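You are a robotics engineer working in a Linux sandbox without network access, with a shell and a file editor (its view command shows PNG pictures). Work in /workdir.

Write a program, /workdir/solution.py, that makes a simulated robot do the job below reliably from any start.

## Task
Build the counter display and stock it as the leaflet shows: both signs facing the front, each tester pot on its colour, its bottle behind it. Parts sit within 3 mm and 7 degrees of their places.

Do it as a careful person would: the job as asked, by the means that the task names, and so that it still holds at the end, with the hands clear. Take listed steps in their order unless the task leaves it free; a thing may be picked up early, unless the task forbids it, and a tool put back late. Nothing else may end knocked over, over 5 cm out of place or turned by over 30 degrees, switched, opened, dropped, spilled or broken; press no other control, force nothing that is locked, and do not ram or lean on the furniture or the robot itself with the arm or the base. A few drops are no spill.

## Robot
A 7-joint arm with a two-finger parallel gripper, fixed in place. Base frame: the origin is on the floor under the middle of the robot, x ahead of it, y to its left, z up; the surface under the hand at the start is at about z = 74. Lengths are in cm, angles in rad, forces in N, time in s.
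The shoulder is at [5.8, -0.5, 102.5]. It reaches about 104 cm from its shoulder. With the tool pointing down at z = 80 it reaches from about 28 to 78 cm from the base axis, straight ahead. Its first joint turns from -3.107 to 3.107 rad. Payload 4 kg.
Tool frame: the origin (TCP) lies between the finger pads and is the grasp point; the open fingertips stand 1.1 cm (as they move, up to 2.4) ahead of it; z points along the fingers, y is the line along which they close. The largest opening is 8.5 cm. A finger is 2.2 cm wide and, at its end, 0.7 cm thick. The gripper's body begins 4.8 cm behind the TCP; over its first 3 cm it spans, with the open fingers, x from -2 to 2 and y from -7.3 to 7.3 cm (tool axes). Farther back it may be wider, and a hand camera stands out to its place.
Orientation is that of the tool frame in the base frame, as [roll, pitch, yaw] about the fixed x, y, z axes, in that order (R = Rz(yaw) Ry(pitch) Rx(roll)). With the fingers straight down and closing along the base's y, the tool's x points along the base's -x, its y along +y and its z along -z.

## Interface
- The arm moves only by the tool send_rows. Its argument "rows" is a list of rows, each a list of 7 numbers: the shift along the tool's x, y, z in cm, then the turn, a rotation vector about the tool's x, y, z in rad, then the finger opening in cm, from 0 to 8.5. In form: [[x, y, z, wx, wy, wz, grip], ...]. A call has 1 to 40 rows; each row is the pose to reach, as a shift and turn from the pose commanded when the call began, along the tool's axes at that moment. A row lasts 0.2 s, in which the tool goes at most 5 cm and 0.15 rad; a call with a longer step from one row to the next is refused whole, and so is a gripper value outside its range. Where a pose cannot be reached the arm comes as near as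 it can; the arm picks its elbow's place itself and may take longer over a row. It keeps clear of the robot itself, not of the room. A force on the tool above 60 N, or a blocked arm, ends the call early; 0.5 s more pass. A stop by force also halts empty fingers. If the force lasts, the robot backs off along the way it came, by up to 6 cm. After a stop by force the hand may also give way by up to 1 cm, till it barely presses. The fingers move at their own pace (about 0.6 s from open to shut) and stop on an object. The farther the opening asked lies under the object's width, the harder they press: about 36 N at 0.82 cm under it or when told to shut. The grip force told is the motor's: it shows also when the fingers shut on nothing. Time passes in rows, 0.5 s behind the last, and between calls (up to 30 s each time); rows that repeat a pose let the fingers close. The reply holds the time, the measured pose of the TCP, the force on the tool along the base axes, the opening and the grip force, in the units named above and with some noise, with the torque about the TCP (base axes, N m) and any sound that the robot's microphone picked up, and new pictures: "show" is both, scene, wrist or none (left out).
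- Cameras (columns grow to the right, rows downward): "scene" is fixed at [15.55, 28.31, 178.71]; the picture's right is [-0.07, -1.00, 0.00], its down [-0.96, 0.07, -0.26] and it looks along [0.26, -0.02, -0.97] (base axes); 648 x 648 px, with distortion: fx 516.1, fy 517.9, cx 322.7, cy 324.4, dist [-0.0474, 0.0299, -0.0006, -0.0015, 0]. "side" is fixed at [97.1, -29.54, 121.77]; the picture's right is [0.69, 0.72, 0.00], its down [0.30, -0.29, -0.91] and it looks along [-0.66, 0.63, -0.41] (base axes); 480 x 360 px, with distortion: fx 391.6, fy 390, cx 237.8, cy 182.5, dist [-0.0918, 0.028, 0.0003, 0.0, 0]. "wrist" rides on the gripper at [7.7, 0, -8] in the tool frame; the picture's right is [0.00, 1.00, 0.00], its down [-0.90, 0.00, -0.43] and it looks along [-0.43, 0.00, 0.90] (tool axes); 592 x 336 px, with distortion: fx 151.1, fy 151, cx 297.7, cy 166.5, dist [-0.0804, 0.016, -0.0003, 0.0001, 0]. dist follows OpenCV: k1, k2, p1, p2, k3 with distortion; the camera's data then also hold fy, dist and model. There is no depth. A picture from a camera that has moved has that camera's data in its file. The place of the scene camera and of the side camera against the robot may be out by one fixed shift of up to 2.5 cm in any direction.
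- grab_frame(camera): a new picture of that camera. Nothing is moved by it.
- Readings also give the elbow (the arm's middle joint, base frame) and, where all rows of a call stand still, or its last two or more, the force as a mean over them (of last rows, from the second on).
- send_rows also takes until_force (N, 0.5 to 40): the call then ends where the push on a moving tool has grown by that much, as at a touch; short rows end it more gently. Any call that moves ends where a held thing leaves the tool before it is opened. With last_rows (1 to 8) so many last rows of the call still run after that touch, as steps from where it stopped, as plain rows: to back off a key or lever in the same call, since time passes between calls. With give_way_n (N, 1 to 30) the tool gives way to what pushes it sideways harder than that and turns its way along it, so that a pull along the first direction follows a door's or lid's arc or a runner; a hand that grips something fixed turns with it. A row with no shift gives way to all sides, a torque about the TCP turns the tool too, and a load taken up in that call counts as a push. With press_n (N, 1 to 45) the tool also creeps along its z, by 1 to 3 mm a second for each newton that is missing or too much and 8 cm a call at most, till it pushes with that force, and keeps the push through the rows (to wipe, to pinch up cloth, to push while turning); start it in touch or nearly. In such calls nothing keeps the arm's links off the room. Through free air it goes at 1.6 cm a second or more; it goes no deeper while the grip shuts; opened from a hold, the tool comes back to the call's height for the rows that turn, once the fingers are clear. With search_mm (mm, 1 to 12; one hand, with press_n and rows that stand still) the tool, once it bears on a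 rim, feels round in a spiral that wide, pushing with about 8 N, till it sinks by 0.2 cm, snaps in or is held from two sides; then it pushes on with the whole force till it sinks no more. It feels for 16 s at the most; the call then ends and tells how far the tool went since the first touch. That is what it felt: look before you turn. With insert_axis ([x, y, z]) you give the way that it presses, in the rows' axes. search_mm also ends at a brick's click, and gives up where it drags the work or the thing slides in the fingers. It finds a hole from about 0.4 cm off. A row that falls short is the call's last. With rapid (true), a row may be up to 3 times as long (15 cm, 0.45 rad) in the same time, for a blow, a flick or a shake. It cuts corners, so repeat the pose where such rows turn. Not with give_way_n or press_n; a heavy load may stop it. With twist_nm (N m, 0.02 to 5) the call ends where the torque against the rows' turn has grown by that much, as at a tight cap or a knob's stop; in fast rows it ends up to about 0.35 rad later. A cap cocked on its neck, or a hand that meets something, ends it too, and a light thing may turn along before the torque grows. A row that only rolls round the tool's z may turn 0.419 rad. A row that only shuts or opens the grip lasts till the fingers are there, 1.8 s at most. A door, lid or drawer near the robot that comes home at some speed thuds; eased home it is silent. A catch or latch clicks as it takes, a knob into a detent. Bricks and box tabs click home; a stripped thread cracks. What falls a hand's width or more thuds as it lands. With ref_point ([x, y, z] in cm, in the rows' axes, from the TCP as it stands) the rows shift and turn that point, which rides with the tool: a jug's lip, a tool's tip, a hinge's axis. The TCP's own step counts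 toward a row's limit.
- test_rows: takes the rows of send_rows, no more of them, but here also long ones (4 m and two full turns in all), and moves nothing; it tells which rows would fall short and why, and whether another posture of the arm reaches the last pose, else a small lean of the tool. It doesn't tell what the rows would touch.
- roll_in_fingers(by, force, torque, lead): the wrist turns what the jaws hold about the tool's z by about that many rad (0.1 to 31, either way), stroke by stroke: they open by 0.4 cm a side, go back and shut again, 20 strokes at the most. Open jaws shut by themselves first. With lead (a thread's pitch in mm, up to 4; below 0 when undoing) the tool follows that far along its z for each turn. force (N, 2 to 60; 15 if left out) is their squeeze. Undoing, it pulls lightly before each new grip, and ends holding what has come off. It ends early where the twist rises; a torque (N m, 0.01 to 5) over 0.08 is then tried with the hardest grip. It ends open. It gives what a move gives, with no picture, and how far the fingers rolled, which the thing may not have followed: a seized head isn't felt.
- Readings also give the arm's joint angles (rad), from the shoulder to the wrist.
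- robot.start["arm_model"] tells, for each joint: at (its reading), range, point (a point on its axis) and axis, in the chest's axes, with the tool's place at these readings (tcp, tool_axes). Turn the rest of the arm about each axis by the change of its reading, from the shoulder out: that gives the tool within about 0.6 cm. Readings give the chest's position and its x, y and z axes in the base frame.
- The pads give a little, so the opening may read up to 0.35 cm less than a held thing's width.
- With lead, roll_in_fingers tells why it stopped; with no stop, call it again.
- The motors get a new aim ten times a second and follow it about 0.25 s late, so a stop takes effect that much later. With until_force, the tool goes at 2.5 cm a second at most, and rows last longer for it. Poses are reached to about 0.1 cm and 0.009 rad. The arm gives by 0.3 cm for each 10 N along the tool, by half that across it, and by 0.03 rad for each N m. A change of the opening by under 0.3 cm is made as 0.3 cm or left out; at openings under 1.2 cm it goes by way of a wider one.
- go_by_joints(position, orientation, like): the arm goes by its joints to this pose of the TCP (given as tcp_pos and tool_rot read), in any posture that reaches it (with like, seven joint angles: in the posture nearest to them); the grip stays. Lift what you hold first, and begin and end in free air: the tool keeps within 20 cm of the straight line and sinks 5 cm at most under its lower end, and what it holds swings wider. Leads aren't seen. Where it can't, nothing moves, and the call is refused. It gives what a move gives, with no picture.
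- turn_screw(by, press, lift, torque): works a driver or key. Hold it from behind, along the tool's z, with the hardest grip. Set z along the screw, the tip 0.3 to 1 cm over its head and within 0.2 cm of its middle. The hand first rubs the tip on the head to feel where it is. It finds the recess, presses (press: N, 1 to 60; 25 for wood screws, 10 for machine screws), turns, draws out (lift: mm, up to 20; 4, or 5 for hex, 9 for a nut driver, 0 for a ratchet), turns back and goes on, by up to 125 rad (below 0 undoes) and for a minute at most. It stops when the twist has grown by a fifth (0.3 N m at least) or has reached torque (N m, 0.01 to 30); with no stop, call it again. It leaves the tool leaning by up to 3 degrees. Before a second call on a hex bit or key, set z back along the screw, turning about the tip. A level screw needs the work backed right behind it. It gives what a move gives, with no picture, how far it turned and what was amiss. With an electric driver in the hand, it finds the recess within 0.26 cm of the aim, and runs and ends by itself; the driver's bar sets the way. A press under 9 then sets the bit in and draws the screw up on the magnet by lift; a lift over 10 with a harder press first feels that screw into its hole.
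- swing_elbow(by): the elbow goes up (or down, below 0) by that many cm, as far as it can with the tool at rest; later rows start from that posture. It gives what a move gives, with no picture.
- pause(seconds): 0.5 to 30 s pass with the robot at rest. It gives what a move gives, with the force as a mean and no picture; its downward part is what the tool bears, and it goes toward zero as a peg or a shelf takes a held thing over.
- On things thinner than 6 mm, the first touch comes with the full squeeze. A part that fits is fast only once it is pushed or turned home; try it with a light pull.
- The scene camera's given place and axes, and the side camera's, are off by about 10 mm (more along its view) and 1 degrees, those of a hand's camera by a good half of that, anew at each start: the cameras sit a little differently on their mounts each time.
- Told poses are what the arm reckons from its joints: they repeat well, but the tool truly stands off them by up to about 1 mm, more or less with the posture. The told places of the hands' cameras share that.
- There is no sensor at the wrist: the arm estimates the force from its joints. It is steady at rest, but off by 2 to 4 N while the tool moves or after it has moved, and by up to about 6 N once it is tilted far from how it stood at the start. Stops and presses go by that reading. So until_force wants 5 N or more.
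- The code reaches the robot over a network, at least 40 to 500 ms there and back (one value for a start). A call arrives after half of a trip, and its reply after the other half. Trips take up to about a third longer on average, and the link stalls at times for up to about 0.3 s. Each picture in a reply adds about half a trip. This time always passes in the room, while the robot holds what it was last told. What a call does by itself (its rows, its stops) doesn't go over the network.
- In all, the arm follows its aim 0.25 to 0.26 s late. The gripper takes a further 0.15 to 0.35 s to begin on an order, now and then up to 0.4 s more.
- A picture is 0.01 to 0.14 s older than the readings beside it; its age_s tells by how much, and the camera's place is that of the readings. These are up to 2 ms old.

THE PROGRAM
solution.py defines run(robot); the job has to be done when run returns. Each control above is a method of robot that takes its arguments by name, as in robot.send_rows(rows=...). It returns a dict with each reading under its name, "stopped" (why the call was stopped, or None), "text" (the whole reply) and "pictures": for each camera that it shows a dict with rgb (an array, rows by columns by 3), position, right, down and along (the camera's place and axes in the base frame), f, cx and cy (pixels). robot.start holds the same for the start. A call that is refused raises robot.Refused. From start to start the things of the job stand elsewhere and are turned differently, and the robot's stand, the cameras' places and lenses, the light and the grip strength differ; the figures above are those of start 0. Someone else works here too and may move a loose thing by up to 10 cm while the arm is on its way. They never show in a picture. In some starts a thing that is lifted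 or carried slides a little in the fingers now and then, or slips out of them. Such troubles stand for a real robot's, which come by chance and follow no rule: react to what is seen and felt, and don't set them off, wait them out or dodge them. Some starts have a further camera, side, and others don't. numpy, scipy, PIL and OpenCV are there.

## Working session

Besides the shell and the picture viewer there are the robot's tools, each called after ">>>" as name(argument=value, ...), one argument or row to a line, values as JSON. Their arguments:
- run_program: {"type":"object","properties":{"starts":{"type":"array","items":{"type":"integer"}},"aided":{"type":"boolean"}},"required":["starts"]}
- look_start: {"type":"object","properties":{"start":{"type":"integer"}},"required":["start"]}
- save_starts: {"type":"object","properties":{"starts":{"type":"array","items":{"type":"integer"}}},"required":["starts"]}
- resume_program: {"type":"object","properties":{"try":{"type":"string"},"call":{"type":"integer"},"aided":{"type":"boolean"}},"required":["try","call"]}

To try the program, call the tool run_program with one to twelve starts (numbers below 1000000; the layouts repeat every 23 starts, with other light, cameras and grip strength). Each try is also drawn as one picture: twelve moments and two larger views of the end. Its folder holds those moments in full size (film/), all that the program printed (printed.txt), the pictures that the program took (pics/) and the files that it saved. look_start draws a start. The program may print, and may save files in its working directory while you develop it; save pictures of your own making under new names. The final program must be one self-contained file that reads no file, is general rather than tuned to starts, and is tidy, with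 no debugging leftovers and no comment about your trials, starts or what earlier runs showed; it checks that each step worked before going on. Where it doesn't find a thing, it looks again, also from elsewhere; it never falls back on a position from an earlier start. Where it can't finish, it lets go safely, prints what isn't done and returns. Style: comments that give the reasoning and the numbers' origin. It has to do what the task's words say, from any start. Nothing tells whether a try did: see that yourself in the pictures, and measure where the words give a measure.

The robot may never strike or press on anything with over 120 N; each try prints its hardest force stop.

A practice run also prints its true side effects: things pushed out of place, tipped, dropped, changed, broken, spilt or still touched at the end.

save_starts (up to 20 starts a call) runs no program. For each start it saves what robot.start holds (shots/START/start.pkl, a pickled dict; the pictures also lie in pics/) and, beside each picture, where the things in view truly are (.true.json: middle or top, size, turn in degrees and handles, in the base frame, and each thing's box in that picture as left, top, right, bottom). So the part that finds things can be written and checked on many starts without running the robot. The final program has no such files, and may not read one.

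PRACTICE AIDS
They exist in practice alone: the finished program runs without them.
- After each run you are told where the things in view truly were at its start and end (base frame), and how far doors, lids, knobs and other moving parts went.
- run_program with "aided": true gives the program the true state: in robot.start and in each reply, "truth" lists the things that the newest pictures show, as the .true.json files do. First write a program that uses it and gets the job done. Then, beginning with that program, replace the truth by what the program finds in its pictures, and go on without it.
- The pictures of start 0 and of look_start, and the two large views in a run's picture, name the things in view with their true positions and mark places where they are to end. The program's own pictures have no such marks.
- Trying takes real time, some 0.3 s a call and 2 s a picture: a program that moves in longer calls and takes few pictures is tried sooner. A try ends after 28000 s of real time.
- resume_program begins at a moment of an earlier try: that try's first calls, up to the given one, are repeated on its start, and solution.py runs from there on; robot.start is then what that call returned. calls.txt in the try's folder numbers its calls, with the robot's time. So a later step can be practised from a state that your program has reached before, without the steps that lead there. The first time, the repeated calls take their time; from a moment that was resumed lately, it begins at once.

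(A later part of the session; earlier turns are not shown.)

```bash
cd /workdir/dev; cat p0_debug.py p1_geom.py p3_arm.py
```

```text
import pickle as _pk, time as _tm
import numpy as _np
_np.set_printoptions(precision=3, suppress=True, linewidth=220)
_LOG = open("log.txt", "w"); _VIEWS = []; _HANDS = []; _STATE = dict(truth=[], n=0)
def note(*a):
    if a and a[0] == "rows":
        r = a[3]; _STATE["n"] += 1
        if r.get("truth"): _STATE["truth"] = r["truth"]
        a = ("   [%.0fs] rows" % r["clock"], a[1], " ".join("%s=%s" % kv for kv in a[2].items() if kv[0] != "insert_axis"), _np.array(r["tcp_pos"]), "F", _np.array(r["ft_force"]), "M", _np.array(r["wrist_torque"]), "w", r["width"], "ff", r["finger_force"],
             "q", _np.round(r["joint angles"], 1), (r["stopped"] or "").replace("the force on the tool changed by as much as was asked; the commanded pose now lies on the row's line, as far along as the tool got", "TOUCH")[:200], _extra(r["text"]))
    print(*[round(float(v), 3) if isinstance(v, (float, _np.floating)) else v for v in a], file=_LOG, flush=True)
def _extra(text):
    skip = ("clock", "tcp_pos", "tool_rot", "ft_force", "wrist_torque", "width", "finger_force", "joint angles", "elbow", "chest", "picture", "stopped")
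    skip += ("joints allow", "mean force")
    return " | ".join(l for l in text.splitlines() if l.strip() and not l.strip().startswith(skip) and "pics/" not in l)[:300]
def keep_view(view, arm):
    _VIEWS.append(dict(rgb=view.rgb.astype(_np.uint8), tool=view.carrier, width=arm.width, clock=arm.reply["clock"], truth=arm.reply.get("truth")))
    view.number = len(_VIEWS) - 1
    note("   view", view.number)
def verdict(job):
    T = job.robot.grab_frame(camera="scene").get("truth") or []
    T += [t for v in _VIEWS[-3:] for t in v["truth"] or [] if "side" in t["name"] or "sign" in t["name"] or "pot" in t["name"]]
    B = [t for t in T if "base" in t["name"]]
    if not B: return
    base = pose(_np.array(B[0]["centre"]) - [0, 0, 0.9], yaw_of(job.base.place)); out = []
    for thing, host, seat in job.steps:
        c = apply((base @ job.steps[2][2] if host is job.step else base) @ seat, thing.shape.half[2] * UP)
        C = [t for t in T if thing.shape.name in t["name"]]
        if not C: out.append(thing.shape.name + "?"); continue
        t = min(C, key=lambda t: norm(c - t["centre"])); d = norm(c - t["centre"])
        if d > 0.25 or t["tilt"] > 5: out.append("%s %.2f/%d" % (thing.shape.name, d, t["tilt"]))
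    note("VERDICT", out or "ok"); print("VERDICT", out or "ok")
def dump(job):
    verdict(job)
    l = job.arm.lens
    _pk.dump(dict(views=_VIEWS, hands=_HANDS, lens=l.__dict__, things=[(t.shape.name, t.place, t.hue, t.sunk) for t in job.parts]), open("dump.pkl", "wb"))
def off_truth(thing, place=None):
    place = thing.place if place is None else place
    c = place[:3, 3] + place[:3, 2] * thing.shape.height / 2
    T = [t for t in _STATE["truth"] if thing.shape.name in t["name"]]
    if not T: return ""
    t = min(T, key=lambda t: _np.linalg.norm(c - t["centre"]))
    return "truth-off %s tilt %s" % (_np.round(c - t["centre"], 2), t.get("tilt"))
import collections
import functools
import itertools

import cv2
import numpy as np
from scipy.ndimage import gaussian_filter1d, maximum_filter
from scipy.optimize import least_squares, linear_sum_assignment
from scipy.spatial.transform import Rotation

inv, norm = np.linalg.inv, np.linalg.norm
UP = np.array([0.0, 0.0, 1.0])


# ---------------------------------------------------------------- poses (4 x 4, cm)

def pose(at=(0, 0, 0), yaw=0.0, pitch=0.0, roll=0.0):
    T = np.eye(4)
    T[:3, :3] = Rotation.from_euler("xyz", [roll, pitch, yaw]).as_matrix()
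    T[:3, 3] = at
    return T


def twist(v):
    """The pose for a shift v[:3] and a rotation vector v[3:6]."""
    T = pose(v[:3])
    T[:3, :3] = Rotation.from_rotvec(v[3:6]).as_matrix()
    return T


def untwist(T):
    return np.r_[T[:3, 3], Rotation.from_matrix(T[:3, :3]).as_rotvec()]


def apply(T, points):
    return np.asarray(points) @ T[:3, :3].T + T[:3, 3]


def raised(T, dz):
    return pose((0, 0, dz)) @ T


def yaw_of(T):
    return np.arctan2(T[1, 0], T[0, 0])


def tilt_of(T):
    return np.arccos(np.clip(T[2, 2], -1, 1))


def wrap(angle):
    return (angle + np.pi) % (2 * np.pi) - np.pi


def unit(v):
    return v / np.maximum(norm(v, axis=-1, keepdims=True), 1e-9)


# ---------------------------------------------------------------- shapes

class Solid:
    """A box, or a cylinder about z, given by its middle and its size."""

    def __init__(self, middle, size, is_round=False):
        self.middle, self.half, self.is_round = np.array(middle, float), np.array(size) / 2, is_round

    def distance(self, points):
        """Signed distance of the points from the surface."""
        d = np.abs(points - self.middle)
        if self.is_round:
            d = np.stack([np.hypot(d[..., 0], d[..., 1]), d[..., 2]], -1) - self.half[1:]
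        else:
            d = d - self.half
        return norm(np.maximum(d, 0), axis=-1) + np.minimum(d.max(-1), 0)

    def blocks(self, eye, points, grow=0.0, upto=1.0):
        """Which rays from the eye meet the solid within `upto` times the way to the points."""
        start, ray, half = eye - self.middle, points - eye + 1e-9, self.half + grow
        a, b = (-half - start) / ray, (half - start) / ray
        enter, leave = np.minimum(a, b).max(-1), np.maximum(a, b).min(-1)
        if self.is_round:
            rr = (ray[..., :2] ** 2).sum(-1)
            nearest = -(ray[..., :2] @ start[:2]) / rr
            chord = nearest ** 2 - (start[:2] @ start[:2] - half[0] ** 2) / rr
            root = np.where(chord > 0, np.sqrt(np.abs(chord)), -1.0)
            enter, leave = np.maximum(enter, nearest - root), np.minimum(leave, nearest + root)
        return (0 < enter) & (enter < leave) & (enter < upto)

    def skin(self):
        """Points all over the surface, at most about a centimetre apart."""
        grid = np.stack(np.meshgrid(*(np.linspace(-1, 1, 2 + int(2 * h)) for h in self.half)), -1).reshape(-1, 3)
        grid = grid[np.abs(grid).max(1) > 0.999]
        if self.is_round:
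            grid[:, :2] = unit(grid[:, :2]) * np.abs(grid[:, :2]).max(1, keepdims=True)
        return grid * self.half + self.middle

    def wires(self, eye):
        """Points and tangents of all lines that may form the outline seen from the eye."""
        points, tangents = [], []
        if self.is_round:
            toward = eye - self.middle
            graze = np.arccos(min(1.0, self.half[0] / max(np.hypot(*toward[:2]), 1e-6)))
            for s in (-1, 1):
                ring = around(28)
                points.append(ring * self.half[0] + s * self.half[2] * UP)
                tangents.append(np.cross(UP, ring))
                a = np.arctan2(toward[1], toward[0]) + s * graze
                line = spread(2 * self.half[2])[:, None] * UP
                points.append(line + self.half[0] * np.array([np.cos(a), np.sin(a), 0]))
                tangents.append(np.tile(UP, (len(line), 1)))
        else:
            for k, s, t in itertools.product(range(3), (-1, 1), (-1, 1)):
                line = spread(2 * self.half[k])[:, None] * np.eye(3)[k]
                points.append(line + np.roll([0, s, t], k) * self.half)
                tangents.append(np.tile(np.eye(3)[k], (len(line), 1)))
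        return np.vstack(points) + self.middle, np.vstack(tangents)


def spread(length):
    """Places along a line; they keep off its corners, which the lens's blur rounds."""
    n = int(np.clip(length / 0.3, 2, 28))
    return np.linspace(-1, 1, n) * max(length / 2 - 0.2, length / 8)


def around(n):
    a = np.arange(n) * 2 * np.pi / n
    return np.stack([np.cos(a), np.sin(a), 0 * a], 1)


def rectangle(middle, width, height, sign, across=(0, 1, 0)):
    """Points on a rectangle, and at each the way from its brighter to its darker side."""
    x, y = np.array([1.0, 0, 0]), np.array(across, float)
    points, ways = [], []
    for s, (a, la, b, lb) in itertools.product((-1, 1), ((x, width, y, height), (y, height, x, width))):
        line = spread(la)[:, None] * a + s * b * lb / 2 + middle
        points.append(line)
        ways.append(np.tile(sign * s * b, (len(line), 1)))
    return np.vstack(points), np.vstack(ways)


def circle(middle, diameter, sign):
    return around(20) * diameter / 2 + middle, sign * around(20)


class Shape:
    """A part's model. Its origin is the middle of its underside, its front is -y, the fingers close along y.

    `rims` are lines of known contrast on the face whose normal is `face`; `holes` are cut out of the
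    top; `tinted` are the solids that show a tester's colour; `seam` is the height of a lid's lower edge.
    """

    def __init__(self, name, solids, rims=(), face=UP, holes=(), tinted=None, seam=None):
        self.name, self.solids, self.face, self.holes, self.seam = name, solids, np.array(face, float), holes, seam
        self.rims = [np.vstack([r[k] for r in rims] + [np.zeros((0, 3))]) for k in (0, 1)]
        self.tinted, self.is_round = tinted or solids, solids[0].is_round
        self.height = max(s.middle[2] + s.half[2] for s in solids)
        self.half = np.r_[np.max([s.half[:2] for s in solids], axis=0), self.height / 2]

    def skin(self):
        points = np.vstack([s.skin() for s in self.solids])
        return points[self.distance(points) > -0.05]

    def blocks(self, eye, points, grow=0.0, upto=1.0):
        return np.any([s.blocks(eye, points, grow, upto) for s in self.solids], axis=0)

    def distance(self, points):
        return np.min([s.distance(points) for s in self.solids], axis=0)

    def edges(self, eye):
        """The edges seen from the eye: points, tangents, ways outward, and which are darker outward."""
        points, ways = self.rims
        facing = unit(eye - points) @ self.face > 0.25  # seen flatter, neighbouring rims run together
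        lines = [(points[facing], np.cross(self.face, ways[facing]), ways[facing], True)]
        if self.seam:
            ring = around(28)
            points = ring * self.half[0] + self.seam * UP
            facing = (unit(eye - points) * ring).sum(1) > 0.25
            lines.append((points[facing], np.cross(UP, ring[facing]), np.tile(UP, (facing.sum(), 1)), False))
        if not self.holes:  # a wooden board's lower edges drown in its shadow
            p, t = (np.vstack(a) for a in zip(*(s.wires(eye) for s in self.solids)))
            out = unit(np.cross(t, p - eye))
            plus, minus = (self.blocks(eye, p + s * 0.02 * out, upto=9) for s in (1, -1))
            out[plus] *= -1
            lines.append((p[plus != minus], t[plus != minus], out[plus != minus], False))
        points, tangents, ways = (np.vstack([line[k] for line in lines]) for k in range(3))
        return points, tangents, ways, np.concatenate([np.full(len(line[0]), line[3]) for line in lines])


# The kit's sizes, measured in close views of the hand camera. Each hole is about 0.06 cm wider
# than what goes into it.
PITCH, SLOT_X = 4.8, 12.8  # from well to well; from the middle to a side's slot
BASE_SLOT_Y, BASE_WELL_Y, BASE_GROOVE_Y = 4.3, -2.6, -6.3
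STEP_WELL_Y, STEP_GROOVE_Y = -0.9, 1.8
STEP_TOP = 1.8 + 4.5 + 1.4  # over the table, when the step lies on the sides' shoulders


def board(name, size, slot_y, well_y, well, groove_y, groove):
    top = size[2]
    holes = [Solid((s * SLOT_X, slot_y, top), (0.86, 3.66, 1)) for s in (-1, 1)]
    holes.append(Solid((0, groove_y, top), (*groove, 1)))
    holes += [Solid((i * PITCH, well_y, top), (well, well, 1), True) for i in range(-2, 3)]
    rims = [rectangle((0, 0, top), *size[:2], 1)]
    rims += [circle(h.middle, 2 * h.half[0], -1) if h.is_round else rectangle(h.middle, *2 * h.half[:2], -1)
             for h in holes]
    return Shape(name, [Solid((0, 0, top / 2), size)], rims, holes=holes)


def sign_board(name, size, margin):
    """A white board with a dark print on its front."""
    print_rim = rectangle((0, -size[1] / 2, size[2] / 2), size[0] - 2 * margin, size[2] - 2 * margin, -1, UP)
    return Shape(name, [Solid((0, 0, size[2] / 2), size)], [print_rim], face=(0, -1, 0))


def drum(diameter, low, high):
    return Solid((0, 0, (low + high) / 2), (diameter, diameter, high - low), True)


BASE = board("base", (29, 15, 1.8), BASE_SLOT_Y, BASE_WELL_Y, 3.56, BASE_GROOVE_Y, (12.13, 0.48))
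STEP = board("step", (28.6, 5.6, 1.4), 0, STEP_WELL_Y, 2.72, STEP_GROOVE_Y, (20.13, 0.56))
SIDE = Shape("side", [Solid((0, 0, 3.25), (0.8, 5.4, 4.5)), Solid((0, 0, 3.25), (0.8, 3.56, 6.5))])
HEADER = sign_board("header board", (20, 0.5, 12.6), 0.05)
SIGN = sign_board("front sign", (12, 0.4, 2.9), 0.12)
# The testers' ends are rounded, so their outlines look a little shorter than 3.2 and 7.2 cm.
POT = Shape("pot", [drum(3.38, 0.08, 3.17)], [circle((0, 0, 3.17), 3.36, 1)], tinted=[drum(3.38, 2.3, 3.17)], seam=2.1)
BOTTLE = Shape("bottle", [drum(2.6, 0.08, 5.1), drum(2.08, 5.1, 7.15)], [circle((0, 0, 7.15), 2.06, 1)])
LEAFLET = Shape("leaflet", [Solid((10, 0, 16), (20, 50, 32))])  # with room to spare all round


def tip_ahead(opening):
    """How far the fingertips stand ahead of the TCP: 1.1 cm when open, 2.4 when shut, on a 5.75 cm link."""
    return 1.1 + np.sqrt(5.75 ** 2 - (opening / 2 - 0.55) ** 2) - 4.4


@functools.lru_cache(None)
def hand_shape(opening):
    """The gripper in the tool frame, from its given sizes and its outline in the pictures."""
    tip, half = tip_ahead(opening), opening / 2
    solids = [Solid((0, 0, -8.5), (7.5, 7.5, 4), True), Solid((0, 0, -20), (8.4, 8.4, 20), True),
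              Solid((-4.7, 0, -8.5), (2.2, 3.4, 4)), Solid((8.4, 0, -9.7), (3.8, 3.4, 3.6)),
              Solid((6.3, 0, -15), (4.6, 9.4, 3.4))]
    # Each finger hangs on two links, which swing out as it opens; small boxes follow them in y and z.
    swing = 0.7 - np.arcsin((half - 0.55) / 5.75) - 0.12
    knuckle = (3.06 + 3.17 * np.cos(swing), -9 + 3.17 * np.sin(swing))
    links = (((half + 0.8, tip - 5.1), (1.3, -8.4), 3.9), ((half + 2.5, tip - 5.7), knuckle, 2.7),
             ((half + 1.2, tip - 4.0), (half + 2.5, tip - 5.7), 1.6), (knuckle, (3.1, -9), 2.7))
    for s in (-1, 1):
        solids += [Solid((0, s * (half + 0.35), tip - 1.9), (2.2, 0.7, 3.8)),
                   Solid((0, s * (half + 1.0), tip - 2.4), (1.5, 0.7, 3.6))]
        for start, end, width in links:
            solids += [Solid((0, s * y, z), (width, 1.2, 1.2)) for y, z in np.linspace(start, end, 4, False)]
    return Shape("hand", solids)


class Thing:
    """A part in the room: its shape, its pose while that is known and, for a tester, its hue.

    `sunk` is how much of its foot is hidden in a holder or a hole; `host` is what it has been put into;
    `last` is where it was before it got lost; `home` is the pose that it was first taken from.
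    """

    def __init__(self, shape, place=None, hue=None, sunk=0.0):
        self.shape, self.place, self.hue, self.sunk = shape, place, hue, sunk
        self.host = self.last = self.home = None

    @property
    def middle(self):
        return apply(self.place, self.shape.half[2] * UP)

    def distance(self, points):
        return self.shape.distance(apply(inv(self.place), points))


# ---------------------------------------------------------------- moving

class Trouble(Exception):
    """A step did not work as planned."""


class Stuck(Trouble):
    """A trouble that more of the same is unlikely to cure."""


class Halt(Exception):
    """The job cannot go on safely."""


def tool_pose(at, heading, lean=0.0, roll=0.0):
    """Fingers down, the camera's side toward `heading`; `lean` tips the wrist to the camera's side."""
    return pose(at, heading, lean, np.pi + roll)


def angles_of(tool):
    """The tool's heading, lean and roll."""
    return np.array([yaw_of(tool), -np.arcsin(np.clip(tool[2, 0], -1, 1)), np.arctan2(-tool[2, 1], -tool[2, 2])])


def backed(tool, length):
    """The pose drawn back upward, square to the line on which the fingers close."""
    return pose(length * unit(UP - tool[2, 1] * tool[:3, 1])) @ tool


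class Arm:
    """Moves the tool to poses in the base frame and keeps the newest readings."""

    def __init__(self, robot):
        self.robot = robot
        self.read(robot.start)
        model = robot.start["arm_model"]
        joints = np.array(model["point"]) + robot.start["chest position"]
        self.shoulder = joints[1]
        self.upper, self.fore, self.hand = norm(np.diff([*joints[1:6:2], self.tool[:3, 3]], axis=0), axis=1)
        self.wrist_range = model["range"][5][1] - 0.12
        self.grip = 8.5
        self.lens = Lens(robot.start["pictures"]["wrist"], self.tool)

    def read(self, reply):
        roll, pitch, yaw = reply["tool_rot"]
        self.tool, self.width, self.reply = pose(reply["tcp_pos"], yaw, pitch, roll), reply["width"], reply

    def wrist(self, tool):
        return tool[:3, 3] - self.hand * tool[:3, 2] - self.shoulder

    def bearing(self, point):
        return np.arctan2(*(point - self.shoulder)[1::-1])

    def winding(self, tool):
        """About what the last joint reads at this pose."""
        return wrap(angles_of(tool)[0] - self.bearing(self.wrist(tool) + self.shoulder))

    def reaches(self, tool):
        """Whether the arm gets there with its elbow up and bent, and its wrist bent inward and within range."""
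        wrist = self.wrist(tool)
        far, outward = norm(wrist), unit(wrist * [1, 1, 0])
        if far > self.upper + self.fore - 1.5 or norm(wrist[:2]) < 24:
            return False
        rise = np.arcsin(wrist[2] / far) - np.arccos((far ** 2 + self.fore ** 2 - self.upper ** 2) / (2 * far * self.fore))
        forearm, under = np.cos(rise) * outward + np.sin(rise) * UP, np.sin(rise) * outward - np.cos(rise) * UP
        return forearm @ tool[:3, 2] > np.cos(self.wrist_range) and under @ tool[:3, 2] > 0.1

    def within_reach(self, tool):
        """The pose, if need be leaned by up to 0.4 rad and then shifted, so that the wrist is nearer to mid-range."""
        level = self.wrist(tool) * [1, 1, 0]
        way, eased = (52 - norm(level)) * unit(level), tool
        for k in np.arange(0.01, 1.4, 0.01):
            if self.reaches(eased):
                break
            eased = twist([*tool[:3, 3] + max(k - 0.4, 0) * way, *min(k, 0.4) * np.cross(UP, unit(way))])
            eased[:3, :3] = eased[:3, :3] @ tool[:3, :3]
        return eased

    def path(self, start, goals, pace, eased=False):
        """Poses a row apart on straight lines through the goals; the last joint never passes its stop."""
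        at, angles, poses = start[:3, 3], angles_of(start), []
        last_joint = self.reply["joint angles"][6]
        winding = last_joint + wrap(self.winding(start) - last_joint)
        for goal in goals:
            shift, turn = goal[:3, 3] - at, wrap(angles_of(goal) - angles)
            spin = self.winding(goal) - winding
            spin = wrap(spin) if abs(wrap(spin)) < 0.3 else spin  # no full turn for a small correction
            turn[0], winding = spin + wrap(turn[0] - spin), winding + spin
            rows = max(norm(shift) / pace, norm(turn) / 0.125, 1)
            t = np.linspace(0, 1, 1 + int(np.ceil(rows + 2 * eased)))[1:]
            if eased and len(t) > 3:  # the first and last two rows are shorter, so nothing jerks in the grip
                t = np.cumsum(np.r_[1 / 3, 2 / 3, np.ones(len(t) - 4), 2 / 3, 1 / 3]) / (len(t) - 2)
            poses += [self.within_reach(tool_pose(at + k * shift, *(angles + k * turn))) for k in t]
            at, angles = at + shift, angles + turn
        return poses

    def follow(self, poses, grip=None, show="none", **options):
        """Sends the poses as rows. Tells whether they all ran."""
        self.grip = self.grip if grip is None else float(np.clip(grip, 0, 8.5))
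        poses, before = list(poses), self.tool
        while poses:
            rows = []
            # A rotation vector jumps at half a turn, so a call ends before that.
            while poses and len(rows) < 40 and not (rows and norm(rows[-1][3:6]) > 2.8):
                step = untwist(inv(before) @ poses[0])
                share = max(norm(step[:3]) / 4.8, norm(step[3:]) / 0.14)  # a row may have 5 cm and 0.15 rad
                before = poses.pop(0) if share <= 1 else before @ twist(step / np.ceil(share))
                rows.append([*untwist(inv(self.tool) @ before).tolist(), self.grip])
            try:
                self.read(self.robot.send_rows(rows=rows, show="none" if poses else show, **options))
            except self.robot.Refused as refusal:
                raise Trouble(f"a move was refused: {refusal}") from refusal
            note("rows", len(rows), options, self.reply)  #D
            short, before = untwist(inv(self.tool) @ before), self.tool
            if self.reply["stopped"] or norm(short[:3]) > 1.5 or norm(short[3:]) > 0.06:
                return False
        return True

    def move(self, *goals, pace=4.0, rest=2, **options):
        poses = self.path(self.tool, goals, pace, "until_force" not in options)
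        return self.follow(poses + poses[-1:] * rest, **options)

    def stay(self, rows, **options):
        return self.follow([self.tool] * rows, **options)

    def view_from(self, tool, opening, picture=None):
        picture = picture or self.robot.start["pictures"]["wrist"]
        return View(picture, self.lens, tool, [Thing(hand_shape(round(opening, 1)), tool)])

    def view(self):
        """The hand camera's picture of the last reply, or a new one."""
        pictures = self.reply["pictures"] or {}
        if "wrist" not in pictures:
            pictures = self.robot.grab_frame(camera="wrist")["pictures"]
        view = self.view_from(self.tool, self.width, pictures["wrist"])
        keep_view(view, self)  #D
        return view

    def aimed(self, target, heading, lean, distance):
        """The tool's pose at which the camera has the target that far off, 0.2 rad above the fingers' picture."""
        turned = tool_pose((0, 0, 0), heading, lean)
        camera = turned @ self.lens.mount
        return pose(target - apply(camera, distance * unit(np.array([0, -0.2, 1])))) @ turned
```

```bash
cd /workdir/dev; cat p2_vision.py
```

```text
# ---------------------------------------------------------------- seeing

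class Lens:
    """A camera's told data and the corrections to them: mount (6), focal length, centre (2), bloom."""

    def __init__(self, picture, carrier):
        told = np.eye(4)
        told[:3] = np.stack([picture[k] for k in ("right", "down", "along", "position")], 1)
        self.told = inv(carrier) @ twist(untwist(told))
        self.focal = np.array([picture["f"], picture.get("fy", picture["f"])])
        self.centre = np.array([picture["cx"], picture["cy"]])
        self.dist = picture.get("dist", np.zeros(5))
        self.white = np.ones(3)
        self.correct(np.zeros(10))

    def correct(self, fix):
        self.fix, self.mount = fix, self.told @ twist(fix)

    def project(self, points):
        """Pixels of points in the camera's frame; what is behind or far aside lands off the picture."""
        depth = np.maximum(points[..., 2], 1e-3)
        x, y = np.clip(points[..., 0] / depth, -3, 3), np.clip(points[..., 1] / depth, -3, 3)
        k1, k2, p1, p2, k3 = self.dist
        rr = x * x + y * y
        gain = 1 + rr * (k1 + rr * (k2 + rr * k3))
        bent = np.stack([x * gain + 2 * p1 * x * y + p2 * (rr + 2 * x * x),
                         y * gain + p1 * (rr + 2 * y * y) + 2 * p2 * x * y], -1)
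        return bent * self.focal * (1 + self.fix[6]) + self.centre + self.fix[7:9]


class View:
    """A picture with the pose of what carries its camera, and what stood in front of it."""

    def __init__(self, picture, lens, carrier, screens):
        self.rgb, self.lens, self.carrier, self.screens = picture["rgb"].astype(np.float32), lens, carrier, screens

    @property
    def camera(self):
        return self.carrier @ self.lens.mount

    def project(self, points):
        return self.lens.project(apply(inv(self.camera), points))

    def sample(self, pixels):
        """Colours at a 2-d array of pixels, less the colour cast."""
        pixels = np.clip(pixels, -9, 9999).astype(np.float32)
        return cv2.remap(self.rgb, pixels[..., 0], pixels[..., 1], cv2.INTER_CUBIC,
                         borderMode=cv2.BORDER_REPLICATE) / self.lens.white

    def sees(self, points, others=()):
        """Which points lie in the picture with neither the robot nor another thing in front."""
        pixels = self.project(points)
        free = ((pixels > 5) & (pixels < np.array(self.rgb.shape[1::-1]) - 6)).all(-1)
        for things, grow, upto in ((self.screens, 0.2, 1.0), (others, 0.06, 0.985)):
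            for thing in things:
                back = inv(thing.place)
                free &= ~thing.shape.blocks(apply(back, self.camera[:3, 3]), apply(back, points), grow, upto)
        return free


class Match:
    """A shape's edges paired with the edges found within `reach` pixels of them in one view."""

    def __init__(self, view, thing, place, reach, others=()):
        points, tangents, ways, signed = thing.shape.edges(apply(inv(place), view.camera[:3, 3]))
        seen = view.sees(apply(place, points), others) & (points[:, 2] > thing.sunk - 0.01)
        for other in others:  # the rim of a filled hole is no clear edge
            seen &= other.distance(apply(place, points)) > 0.25
        self.view, self.points, self.expected = view, points[seen], int(seen.sum())
        self.found = self.normals = np.zeros((0, 2))
        self.fall = np.zeros(0)
        if not self.expected:
            return
        at, along, out = (view.project(apply(place, self.points + 0.02 * d))
                          for d in (0, tangents[seen], ways[seen]))
        along = unit(along - at)
        normals = along[:, ::-1] * [1, -1]
        normals *= np.sign(((out - at) * normals).sum(1))[:, None]
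        steps = np.arange(-reach - 1.5, reach + 1.51, 0.25)
        lines = at[:, None] + steps[:, None] * normals[:, None]
        profile = np.mean([view.sample(lines + k * along[:, None]) for k in (-0.8, 0, 0.8)], axis=0)
        slope = gaussian_filter1d(profile, 2, axis=1, order=1) * 4  # grey levels a pixel
        strength = norm(slope, axis=2)
        peak = (strength == maximum_filter(strength, (1, 3))) & (np.abs(steps) <= reach)
        peak &= ~(signed[seen, None] & (slope[..., 0] > 0))
        # Grain reaches about 4 levels a pixel. Among clear edges the nearest wins.
        merit = (peak & (strength > 6)) * np.minimum(strength, 25) * np.exp(-(steps / reach) ** 2)
        i = np.flatnonzero(merit.max(1) > 0)
        j = merit[i].argmax(1)
        a, b, c = (strength[i, j + k] for k in (-1, 0, 1))
        offset = steps[j] + 0.125 * (a - c) / np.minimum(a - 2 * b + c, -1e-6)
        self.points, self.normals = self.points[i], normals[i]
        self.found = at[i] + offset[:, None] * self.normals
        self.fall = -slope[i, j].sum(1) / b / np.sqrt(3)  # 1 where it gets darker outward

    def misses(self, place):
        """Pixels from each found edge to the model's. Bright faces bloom a little over dark ones."""
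        gap = ((self.view.project(apply(place, self.points)) - self.found) * self.normals).sum(1)
        return gap + self.view.lens.fix[9] * self.fall


class Fit:
    """A shape's pose fitted to the edges in some views.

    `slack` is the doubt in the guess, in cm along and rad about the axes of `frame`, which is the shape's
    own unless given. `support` is the share of the edges due to be seen that were found in place.
    """

    def __init__(self, thing, guess, views, slack, reaches=(5, 3, 2, 1.5), others=(), frame=None):
        frame = guess if frame is None else frame
        slack, v, within = np.array(slack, float), np.zeros(6), inv(frame) @ guess
        for reach in reaches:
            matches = [Match(view, thing, frame @ twist(v) @ within, reach, others) for view in views]
            for scale in (reach / 2, reach / 4, reach / 5):
                places = [frame @ twist(v + d) @ within for d in np.vstack([np.zeros(6), 1e-4 * np.eye(6)])]
                miss, *moved = (np.concatenate([m.misses(place) for m in matches]) for place in places)
                slopes = (np.array(moved) - miss) / 1e-4
                # Neighbouring points share their errors, so each counts as good to one pixel only.
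                weighed = slopes / (1 + (miss / scale) ** 2)
                v = v - np.linalg.solve(weighed @ slopes.T + np.diag(slack ** -2), weighed @ miss + v / slack ** 2)
        self.place, self.expected = frame @ twist(v) @ within, sum(m.expected for m in matches)
        miss = np.concatenate([m.misses(self.place) for m in matches])
        self.support = (1 / (1 + (miss / 0.8) ** 4)).sum() / max(self.expected, 25 * len(views))


def calibrate(lens, sightings):
    """Corrects the lens so that all views agree on the level base; gives the base's pose.

    A sighting is a view with the base's pose as that view alone shows it. Views with the hand turned
    and leaning tell the mount's errors from the base's place.
    """
    slack = np.array([1, 1, 1.5, 0.015, 0.015, 0.015, 0.003, 1, 1, 0.3, 9, 9, 3, 0.3])
    matches = [Match(view, Thing(BASE), seen, 2) for view, seen in sightings]
    guess = pose(sightings[0][1][:3, 3], yaw_of(sightings[0][1]))
    x = np.r_[lens.fix, np.zeros(4)]

    def settle(x):
        lens.correct(x[:10].copy())
        return guess @ pose(x[10:13], x[13])

    def misses(x, scale):
        base = settle(x)
        miss = np.concatenate([m.misses(base) for m in matches])
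        return np.r_[np.sign(miss) * scale * np.sqrt(np.log1p((miss / scale) ** 2)), x / slack]

    for scale in (3, 0.5):
        x = least_squares(misses, x, args=(scale,), x_scale=slack, max_nfev=15).x
        matches = [Match(view, Thing(BASE), settle(x), 1.5) for view, _ in sightings]
    return settle(x)


def hue_of(rgb):
    """The colour less its grey, as a complex number: its angle is the hue, its size the saturation."""
    r, g, b = rgb[..., 0], rgb[..., 1], rgb[..., 2]
    return (r - (g + b) / 2 + 0.866j * (g - b)) / (rgb.max(-1) + 30)


def likeness(thing, rgb):
    """A value that is higher on the thing's top than around it; 1 is a clear contrast."""
    if thing.hue is not None:
        turned = hue_of(rgb) * np.exp(-1j * thing.hue)
        return np.maximum(turned.real - 0.9 * np.abs(turned.imag), 0) / 0.04
    if thing.shape.holes:
        return (2.5 * rgb[..., 0] - 1.5 * rgb[..., 2]) / 25  # wood: bright, and more red than blue
    return rgb.min(-1) / 15  # white


def candidates(thing, rest, views, middle, radius, count):
    """The likeliest poses, best first, of a thing that rests as `rest`, but for a shift and a turn about z.

    The views are laid onto level cuts through the thing, where they agree on the cut only; its
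    outline is then compared with every place and turn.
    """
    shape = thing.shape
    cell, blur = (0.3, 1.3) if shape.holes else (0.2, 0.9)
    solids = shape.solids if thing.hue is None else shape.tinted
    skin = apply(rest, np.vstack([solid.skin() for solid in solids]))
    low, high = skin[:, 2].min(), skin[:, 2].max() - 0.01
    standing = abs(rest[2, 2]) > 0.5
    # A bottle's pale cap alone is too faint; a lying tester is widest at its axis.
    shares = (0.5,) if shape.is_round and not standing else (1, 0.8, 0.6) if shape is BOTTLE else (1,)

    def outline(picture):
        return cv2.GaussianBlur(picture, (0, 0), blur) - cv2.GaussianBlur(picture, (0, 0), 3 * blur)

    def plane(extent, share):
        line = np.arange(-int(extent / cell), int(extent / cell) + 1) * cell
        return np.stack([*np.meshgrid(line, line), np.full((len(line),) * 2, low + share * (high - low))], -1)

    size = norm(skin[:, :2], axis=1).max()
    total, weight = 0, 0.5 * len(shares)
    for share, view in itertools.product(shares, views):
        ground = plane(radius + size, share) + [middle[0], middle[1], 0]
        free = cv2.resize(view.sees(ground[::4, ::4]).astype(np.float32), ground.shape[:2])
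        total = total + free * np.tanh(outline(likeness(thing, view.sample(view.project(ground)))))
        weight = weight + free
    evidence = (total / weight).astype(np.float32)
    cut = apply(inv(rest), plane(size + 1.5, shares[len(shares) // 2]))
    inside = np.min([solid.distance(cut) for solid in solids], axis=0)
    for hole in shape.holes:
        inside = np.maximum(inside, -hole.distance(cut))
    stencil = outline(cv2.GaussianBlur((inside < 0).astype(np.float32), (0, 0), 0.5))
    stencil /= np.abs(stencil).sum()
    span = 2 * np.pi if shape.holes or shape.is_round and not standing else 0 if shape.is_round else np.pi
    best, best_yaw = np.full(evidence.shape, -1, np.float32), np.zeros(evidence.shape)
    for yaw in np.arange(0, span + 1e-3, 2 * cell / size):  # from turn to turn the ends move by 2 cells
        turn = cv2.getRotationMatrix2D((len(stencil) // 2,) * 2, -np.degrees(yaw), 1)
        score = cv2.filter2D(evidence, -1, cv2.warpAffine(stencil, turn, stencil.shape), borderType=0)
        best_yaw[score > best] = yaw
        best = np.maximum(best, score)
    peaks = np.argwhere((best == maximum_filter(best, int(2 / cell))) & (best > 0.05))
    peaks = sorted(map(tuple, peaks), key=lambda k: -best[k])[:count]
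    return [(pose((*ground[k][:2], 0), best_yaw[k]) @ rest, best[k]) for k in peaks]


def colour_at(points, views, others=()):
    """The median colour of these points over all views; black where none sees them."""
    colours = np.vstack([view.sample(view.project(points)[None])[0][view.sees(points, others)] for view in views])
    return np.median(colours, axis=0) if len(colours) else np.zeros(3)


def has_its_hue(thing, place, views, others):
    """Whether a tester there would show its own colour. The five hues lie 0.9 rad or more apart."""
    skin = np.vstack([solid.skin() for solid in thing.shape.tinted])
    hue = hue_of(colour_at(apply(place, skin[skin[:, 2] > 0.7 * thing.shape.height]), views,
                           [*others, Thing(thing.shape, place)]))
    return abs(hue) > 0.04 and abs(wrap(np.angle(hue) - thing.hue)) < 0.45


def print_on(sign, view, others):
    """How teal the face is that the sign turns to the view: 0.1 or more between the letters, 0 if blank."""
    half = sign.shape.half
    face = [(x * half[0], 0, z * half[2]) for x in np.linspace(-0.9, 0.9, 19) for z in (1.1, 1.4, 1.7)]
    face = apply(sign.place, face)
    red, green, _ = view.sample(view.project(face)[None])[0][view.sees(face, others)].T
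    return np.percentile((green - red) / (green + red + 10), 75) if len(red) else 0.0
```

```bash
cd /workdir/dev; cat p4_bench.py
```

```text
# ---------------------------------------------------------------- knowing what is where

TABLE = 74.0  # as told; the base's fitted pose gives the exact height
TRAY = 0.4  # the height of a tray's floor

# Doubts in a pose, in cm along and rad about its axes.
UNCORRECTED = (2, 2, 2, 0.03, 0.03, 0.1)  # as seen by the camera with its told data
LEVEL = (1, 1, 0.05, 0.003, 0.003, 0.1)  # of a thing that stands level at a known height
FIXED = (1e-3,) * 6
NUDGED = (0.1, 0.1, 0.05, 0.003, 0.003, 0.01)  # of one that was measured a moment ago
TUMBLED = (2, 2, 0.7, 0.25, 0.25, 0.3)  # of one that has fallen
SLID = (0.08, 0.04, 0.12, 0.003, 0.06, 0.003)  # in the tool's axes: between the pads a thing can only slide

# floor: height of the part's foot over the table in its tray; sunk: its depth in its holder there;
# rests: its other ways to lie; proof: the least sum of outline score and edge support for a find.
Looks = collections.namedtuple("Looks", "floor sunk rests proof")
ON_SIDE, ON_FACE, OVERTURNED = pose(pitch=np.pi / 2), pose(roll=np.pi / 2), pose(pitch=np.pi)
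LOOKS = {
    SIDE: Looks(0.6, 1.05, [ON_SIDE], 1.0),
    STEP: Looks(TRAY, 0, [], 1.0),
    HEADER: Looks(0.6, 1.05, [ON_FACE, inv(ON_FACE)], 0.95),
    SIGN: Looks(0.6, 1.05, [ON_FACE, inv(ON_FACE)], 1.0),
    POT: Looks(TRAY, 0, [ON_SIDE, OVERTURNED], 0.65),
    BOTTLE: Looks(TRAY, 0, [ON_SIDE], 0.65),
}


def resting(shape, turn, height):
    """The shape so turned, with its middle over the origin and its lowest point at that height."""
    points = apply(turn, shape.skin)
    low = 0 if turn[2, 2] > 0.99 else points[:, 2].min()
    return pose((*-apply(turn, shape.half[2] * UP)[:2], height - low)) @ turn


class Bench:
    """What stands where on the table, and the looks and free moves that keep this up to date."""

    def __init__(self, robot):
        self.robot, self.arm = robot, Arm(robot)
        self.base, self.table = Thing(BASE), TABLE
        self.sides = [Thing(SIDE), Thing(SIDE)]
        self.step, self.header, self.sign = Thing(STEP), Thing(HEADER), Thing(SIGN)
        self.bottles, self.pots = [Thing(BOTTLE) for _ in range(5)], [Thing(POT) for _ in range(5)]
        self.parts = [self.step, self.header, self.sign, *self.sides, *self.pots, *self.bottles]
        self.held = self.in_hand = None
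        self.strip = self.away = self.far = self.leaflet = None  # the step's place in its tray, and what fence() needs
        self.bumps = []  # where the fingertips have met something that has no model, such as a tray's rim

    def others(self, *but):
        return [t for t in (self.base, *self.parts) if t.place is not None and t not in but]

    def riders(self, host):
        """All that has been put on the host, and on those in turn."""
        return [rider for t in self.parts if t.host is host for rider in (t, *self.riders(t))]

    def relocate(self, thing, place):
        for rider in self.riders(thing):
            rider.place = place @ inv(thing.place) @ rider.place
        thing.place = place

    def lose(self, thing):
        if thing.place is not None:
            thing.last, thing.place, thing.host = thing.place, None, None

    # ------------------------------------------------------------ keeping clear

    def clearance(self, tools, opening, but=None):
        """The gap around the hand at these poses."""
        return self.gap(np.vstack([apply(tool, hand_shape(round(opening, 1)).skin) for tool in tools]), but)

    def gap(self, points, but=None):
        """The least distance, up to 3 cm, from the points to the room. What is lost counts where it was last."""
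        least = min(3.0, points[:, 2].min() - self.table, self.leaflet.distance(points).min() if self.leaflet else 3.0)
        lost = [Thing(t.shape, t.last) for t in self.parts if t.place is None and t.last is not None]
        for thing in self.others(self.held, but) + lost + self.bumps:
            near = norm(points - thing.middle, axis=1) < norm(thing.shape.half) + 3
            if near.any():
                least = min(least, thing.distance(points[near]).min())
        return least

    def room(self, tool, opening):
        """The gap around the hand and what it holds; that has to pass 0.5 cm higher, over the trays' holders."""
        gap = self.clearance([tool], opening)
        if self.held:
            load = apply(tool @ self.in_hand, self.held.shape.skin)
            gap = min(gap, self.gap(load), load[:, 2].min() - self.table - 0.5)
        return gap

    def climb(self, tool, rise, opening):
        """Goals that lead up from the pose without losing room: straight up, or else first aside. None if none do."""
        arm, need = self.arm, min(self.room(tool, opening), 1) - 0.1
        for shift in (np.zeros(3), *4 * around(8), *8 * around(8)):
            aside = arm.within_reach(pose(shift) @ tool)
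            goals = [aside] * bool(shift.any()) + [arm.within_reach(raised(aside, rise))]
            if all(self.room(step, opening) > need for step in arm.path(tool, goals, 1.5)):
                return goals
        return None

    def is_free(self, start, goal, opening):
        """Whether the straight way leaves 2 cm of room; near an end that has less, it has to gain from there."""
        way = [start, *self.arm.path(start, [goal], 2)]
        steps = [untwist(inv(a) @ b) for a, b in zip(way, way[1:])]
        gone = np.cumsum([0] + [max(norm(s[:3]), 10 * norm(s[3:])) for s in steps])
        needs = np.minimum(self.room(start, opening) + 0.3 * gone, self.room(goal, opening) + 0.3 * (gone[-1] - gone))
        return all(self.room(tool, opening) > min(need, 2) - 0.1 for tool, need in zip(way, needs))

    def go(self, goal, grip=None, **options):
        """Goes up, across and down to the goal, on the lowest such way that is free."""
        opening, ends = max(self.arm.width, grip or 0), (self.arm.tool, self.arm.within_reach(goal))
        # An empty hand stays over a bottle's height, in case one has been moved into its way.
        rises = [(0 if self.held else max(self.table + 10 - end[2, 3], 0)) + np.arange(0, 26, 2.5) for end in ends]
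        climb = functools.cache(lambda k, rise: self.climb(ends[k], rise, opening) if rise else [])
        for first, last in sorted(itertools.product(*rises), key=sum):
            up, down = climb(0, first), climb(1, last)
            if up is not None and down is not None and self.is_free([ends[0], *up][-1], [ends[1], *down][-1], opening):
                note("   go", first, len(up), last, len(down))  #D
                return self.move(*up, *down[::-1], ends[1], grip=grip, **options)
        raise Trouble("the hand has no free way")

    def move(self, *goals, **options):
        if not self.arm.move(*goals, **options):
            raise Trouble(self.arm.reply["stopped"] or "the arm fell short")

    # ------------------------------------------------------------ looking

    def view(self):
        if self.held:
            self.held.place = self.arm.tool @ self.in_hand
        return self.arm.view()

    def look(self, goal, grip=0):
        self.go(goal, None if self.held else grip, rest=3, show="wrist")
        return self.view()

    def look_at(self, point, heading, lean, distance):
        """A view of the point, from farther off if the hand has no room or might meet a part whose place is unknown."""
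        tallest = max([BOTTLE.height] + [t.shape.height for t in self.parts if t.place is None and t.last is not None])
        for distance in np.arange(distance, 50):
            goal = self.arm.within_reach(self.arm.aimed(point, heading, lean, distance))
            if self.room(goal, self.arm.width if self.held else 0) > 2 and goal[2, 3] > self.table + tallest + 4.5:
                break
        return self.look(goal)

    def look_round(self, point):
        """Three slanting views and one from above; between them they tell the height of what they show."""
        bearing = self.arm.bearing(point)
        turns = ((-2.1, 0.25), (-0.7, -0.25), (0.2, 0.25), (2.1, 0.25))
        order = 1 if self.arm.winding(self.arm.tool) < 0 else -1
        return [self.look_at(point, bearing + turn, lean, 21) for turn, lean in turns[::order]]

    def look_over(self, bearing, turn=0.0, lean=-0.5, radius=40):
        """A wide view from 26 cm over the table, well over the tallest part."""
        at = self.arm.shoulder + radius * np.array([np.cos(bearing), np.sin(bearing), 0])
        return self.look(tool_pose((*at[:2], self.table + 26), bearing + turn, lean))

    def look_wide(self, middle):
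        """Views of the table on both sides of the middle."""
        return [self.look_over(self.arm.bearing(middle) + d, turn, lean, radius) for d, turn, lean, radius in
                ((-0.5, 0, -0.5, 40), (-0.3, -1.5, -0.2, 52), (0.5, 0, -0.5, 40), (0.3, 1.5, -0.2, 52))]

    # ------------------------------------------------------------ the first survey

    def survey(self):
        """Finds the base, corrects the hand camera on it, reads its colours and finds the parts."""
        for _ in range(3):
            views, sightings = self.correct_camera()
            # They disagree if the base was moved between them.
            fits = [Fit(self.base, self.base.place, [view], FIXED, (1.5,)) for view, _ in sightings]
            note("agree", np.array([f.support for f in fits]))  #D
            if len(fits) >= 5 and min(fit.support for fit in fits) > 0.65:
                break
        else:
            raise Halt("the views of the base do not agree")
        self.read_colours(views, [view for view, _ in sightings])
        for thing in self.parts:
            self.spot(thing, views, self.base.middle, 45)
        if self.step.place is None:
            self.find(self.step)
        self.strip = pose(self.step.place[:3, 3], yaw_of(self.step.place))
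        self.away = self.strip[:3, 0] * np.sign(self.strip[:3, 0] @ (self.base.middle - self.arm.shoulder))
        self.far = max(self.far_end(self.base), self.far_end(self.step)) + 4
        self.fence(self.step)

    def sight_base(self, view, middle, radius):
        """The view with the base's pose as it alone shows it, as a list of one or none."""
        fits = [Fit(self.base, guess, [view], UNCORRECTED, (14, 9, 5, 3, 2, 1.5))
                for guess, _ in candidates(self.base, pose(self.table * UP), [view], middle, radius, 3)]
        return [(view, fit.place) for fit in sorted(fits, key=lambda f: -f.support) if fit.support > 0.7][:1]

    def correct_camera(self):
        """Gives the wide views, and the sightings of the base on which the camera was corrected."""
        arm, scene = self.arm, self.robot.start["pictures"]["scene"]
        arm.lens.correct(np.zeros(10))
        self.table = TABLE
        aim = scene["position"] + np.array(scene["along"]) * (TABLE - scene["position"][2]) / scene["along"][2]
        for shift in (0, -0.7, 0.7, -1.4, 1.4):
            view = self.look_over(arm.bearing(aim) + shift)
            first = self.sight_base(view, view.camera[:3, 3], 40)
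            if first:
                break
        else:
            raise Halt("the base is nowhere to be seen")
        middle = first[0][1][:3, 3]
        views = [view, *self.look_wide(middle)]
        self.base.place = calibrate(arm.lens, first + [s for view in views[1:] for s in self.sight_base(view, middle, 6)])
        note("cal", arm.lens.fix, off_truth(self.base))  #D
        middle, sightings = self.base.middle, list(first)
        for turn, lean, distance in ((1.5, 0.45, 20), (1.5, -0.3, 19), (0, -0.2, 19), (-1.6, 0.1, 19), (-2.6, 0.45, 20)):
            view = self.look_at(middle, arm.bearing(middle) + turn, lean, distance)
            fit = Fit(self.base, self.base.place, [view], (1, 1, 1, 0.02, 0.02, 0.03), (7, 4, 2, 1.5))
            if fit.support > 0.7:
                sightings.append((view, fit.place))
        self.base.place = calibrate(arm.lens, sightings)
        self.table = self.base.place[2, 3]
        note("cal", len(sightings), arm.lens.fix, off_truth(self.base))  #D
        return views, sightings

    def read_colours(self, wide, close):
        """Takes the grey table and trays for white, then gives each tester the hue of its well's dot."""
        line = np.arange(-30, 31)
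        ground = np.stack([*np.meshgrid(line, line), np.zeros((61, 61))], -1) + self.base.place[:3, 3]
        colours = np.vstack([view.sample(view.project(ground))[view.sees(ground)] for view in wide])
        colours = colours[colours.min(1) > 50]
        self.arm.lens.white *= np.median(colours / colours.mean(1, keepdims=True), axis=0)
        for i, (pot, bottle) in enumerate(zip(self.pots, self.bottles)):
            dot = apply(self.base.place, 0.4 * around(8) + [(i - 2) * PITCH, BASE_WELL_Y, 1])
            pot.hue = bottle.hue = np.angle(hue_of(colour_at(dot, close)))
        note("hues", np.degrees([p.hue for p in self.pots]))  #D

    def far_end(self, thing):
        return (apply(thing.place, thing.shape.skin) @ self.away).max()

    def fence(self, thing):
        """Keeps the hand from the leaflet, which leans back from 5 cm or more beyond the far end of the kit.

        A thing that has rolled farther than that shows that there is room up to where it lies.
        """
        foot = self.base.place[:3, 3] + self.away * (max(self.far, self.far_end(thing) + 1) - self.base.middle @ self.away)
        self.leaflet = Thing(LEAFLET, pose(foot, np.arctan2(*self.away[1::-1]), 0.2))

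    # ------------------------------------------------------------ finding

    def refit(self, thing, views, slack, least=0.45, reaches=(5, 3, 2, 1.5)):
        """Measures a thing anew where it should be. Tells whether it is there."""
        frame = pose(thing.place[:3, 3], yaw_of(thing.place))
        fit = Fit(thing, thing.place, views, slack, reaches, self.others(thing), frame)
        note("fit", thing.shape.name, "sup", fit.support, fit.expected, "d", untwist(inv(thing.place) @ fit.place), off_truth(thing, fit.place))  #D
        if fit.support > least:
            self.relocate(thing, fit.place)
        return fit.support > least

    def slack_of(self, thing):
        """Where a loose thing may be off: in a holder a plate has play to lean, and a fallen thing is free."""
        if tilt_of(thing.place) > 0.2 or not thing.sunk and tilt_of(thing.place) > 0.02:
            return 0.5, 0.5, 0.15, 0.04, 0.04, 0.1
        slack = list(LEVEL)
        if thing.sunk:
            slack[4 if thing.shape is SIDE else 3] = 0.04
        return slack

    def guesses(self, thing, views, middle, radius, fallen):
        """Where these views show such a part, as it stands in its tray or, if `fallen`, in any way. Likeliest first."""
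        shape, looks, others = thing.shape, LOOKS[thing.shape], self.others(thing)
        # Many white things look like a side's narrow top, so it needs more candidates.
        rests = [(np.eye(4), looks.floor, 20 if shape is SIDE else 8, False)]
        if fallen:
            levels = [TRAY / 2, BASE.height] + [STEP_TOP] * (self.step.host is not None)
            rests += [(turn, level, 3, True) for turn, level in itertools.product([np.eye(4), *looks.rests], levels)]
        found = []
        for turn, level, count, free in rests:
            # Of an overturned pot only the white underside shows from above.
            sought = Thing(shape) if turn is OVERTURNED else thing
            for place, score in candidates(sought, resting(shape, turn, self.table + level), views, middle, radius, count):
                guess = Thing(shape, place, thing.hue, 0 if free else looks.sunk)
                if free:
                    fit = Fit(guess, place, views, TUMBLED, (8, 5, 3, 2, 1.5), others, pose(guess.middle, yaw_of(place)))
                else:
                    fit = Fit(guess, place, views, self.slack_of(guess), others=others)
                guess.place, merit = fit.place, fit.support + score - 0.06 * free  # freer guesses all fit a little better
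                guess.log = (round(float(merit), 2), round(float(fit.support), 2), round(float(np.degrees(tilt_of(fit.place)))), fit.expected)  #D
                if merit > looks.proof and self.is_plausible(guess, views, others):
                    found.append((merit, guess))
        found = [guess for _, guess in sorted(found, key=lambda pair: -pair[0])]
        note("spot", shape.name, [g.log for g in found[:3]], off_truth(thing, found[0].place) if found else "NONE")  #D
        return [g for k, g in enumerate(found) if all(norm(g.middle - better.middle) > 4 for better in found[:k])]

    def spot(self, thing, views, middle, radius, fallen=False):
        """Takes the likeliest guess for the part's pose. Tells whether there is one."""
        for guess in self.guesses(thing, views, middle, radius, fallen)[:1]:
            thing.place, thing.sunk = guess.place, guess.sunk
        return thing.place is not None

    def is_plausible(self, guess, views, others):
        """Not in the table nor in another thing, and of the right colour."""
        core = apply(guess.place, np.linspace(0.4, 0.9, 4)[:, None] * guess.shape.height * UP)
        return (apply(guess.place, guess.shape.skin)[:, 2].min() > self.table - 0.5
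                and all(t.distance(core).min() > 0.15 for t in others)
                and (guess.hue is None or has_its_hue(guess, guess.place, views, others)))

    def spot_base(self, views):
        """Looks for the base, with what is on it, within the 10 cm that it may have been moved."""
        base, fits = self.base, []
        for guess, _ in [(base.place, 0), *candidates(base, pose(self.table * UP), views, base.middle, 13, 5)]:
            riders = [Thing(t.shape, guess @ inv(base.place) @ t.place) for t in self.riders(base)]
            fits.append(Fit(base, guess, views, LEVEL, (8, 5, 3, 2, 1.5), riders + [self.held] * bool(self.held)))
        fit = max(fits, key=lambda f: f.support)
        note("base?", fit.support, fit.expected, off_truth(base, fit.place))  #D
        if fit.support > 0.65 and fit.expected > 80:
            self.relocate(base, fit.place)
            return True
        return False

    def find_base(self):
        middle = self.base.middle
        front = yaw_of(self.base.place) - np.pi / 2
        for heading, lean in ((front + 0.4, 0), (front - 1.2, -0.2), (front + 1.6, -0.2), (front + 2.7, -0.2)):
            if self.spot_base([self.look_at(middle, heading, lean, 28)]):
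                return
        if not self.spot_base(self.look_wide(middle)):
            raise Halt("the base is nowhere to be seen")

    def take_stock(self, views, middle):
        """Checks what else stands near the middle, as it may have been moved or knocked over too."""
        near = [t for t in self.others(self.held) if t.host is None and norm((t.middle - middle)[:2]) < 16]
        moved = []
        for thing in near:
            fit = Fit(thing, thing.place, views, self.slack_of(thing), others=self.others(thing))
            if fit.expected > 80 and fit.support < 0.45:
                moved.append(thing)
        note("stock", len(near), [t.shape.name for t in moved])  #D
        if self.base in moved:
            moved.remove(self.base)
            self.spot_base(views)
        for thing in moved:
            self.lose(thing)
        for thing in moved:
            if not self.spot(thing, views, thing.last[:3, 3], 12, fallen=True):
                thing.place = thing.last  # an obstacle still; it is looked for when its turn comes

    def find_near(self, thing, point):
        """Looks for a part from close by. One that shows at the edge of these views gets views of its own."""
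        for _ in range(2):
            point = np.r_[point[:2], self.table + 2]
            views = self.look_round(point)
            self.take_stock(views, point)
            if not self.spot(thing, views, point, 14, fallen=True):
                break
            if norm((thing.middle - point)[:2]) < 8:
                return True
            point, thing.place = thing.middle, None
        return False

    def find(self, thing):
        """Looks for a part around its last place, then at what is most like it on the whole table."""
        self.lose(thing)
        if thing.last is None or not self.find_near(thing, thing.last[:3, 3]):
            guesses = self.guesses(thing, self.look_wide(self.base.middle), self.base.middle, 45, True)
            if not any(self.find_near(thing, guess.middle) for guess in guesses[:3]):
                raise Stuck("it is nowhere to be seen")

    def face(self, sign):
        """Looks at a sign's face, and at the other if this one is blank; turns its pose to have the print in front."""
        if (self.base.middle - sign.middle) @ sign.place[:3, 1] > 0:
            sign.place = sign.place @ pose(yaw=np.pi)
        for _ in range(2):
            view = self.look_at(sign.middle + 0.2 * sign.shape.height * UP, yaw_of(sign.place) - np.pi / 2, 0.55, 16)
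            there = self.refit(sign, [view], self.slack_of(sign), 0.4)
            note("print", print_on(sign, view, self.others(sign)))  #D
            if there and print_on(sign, view, self.others(sign)) > 0.05:
                return view
            sign.place = sign.place @ pose(yaw=np.pi)
        raise Trouble("its print is not to be seen")
```

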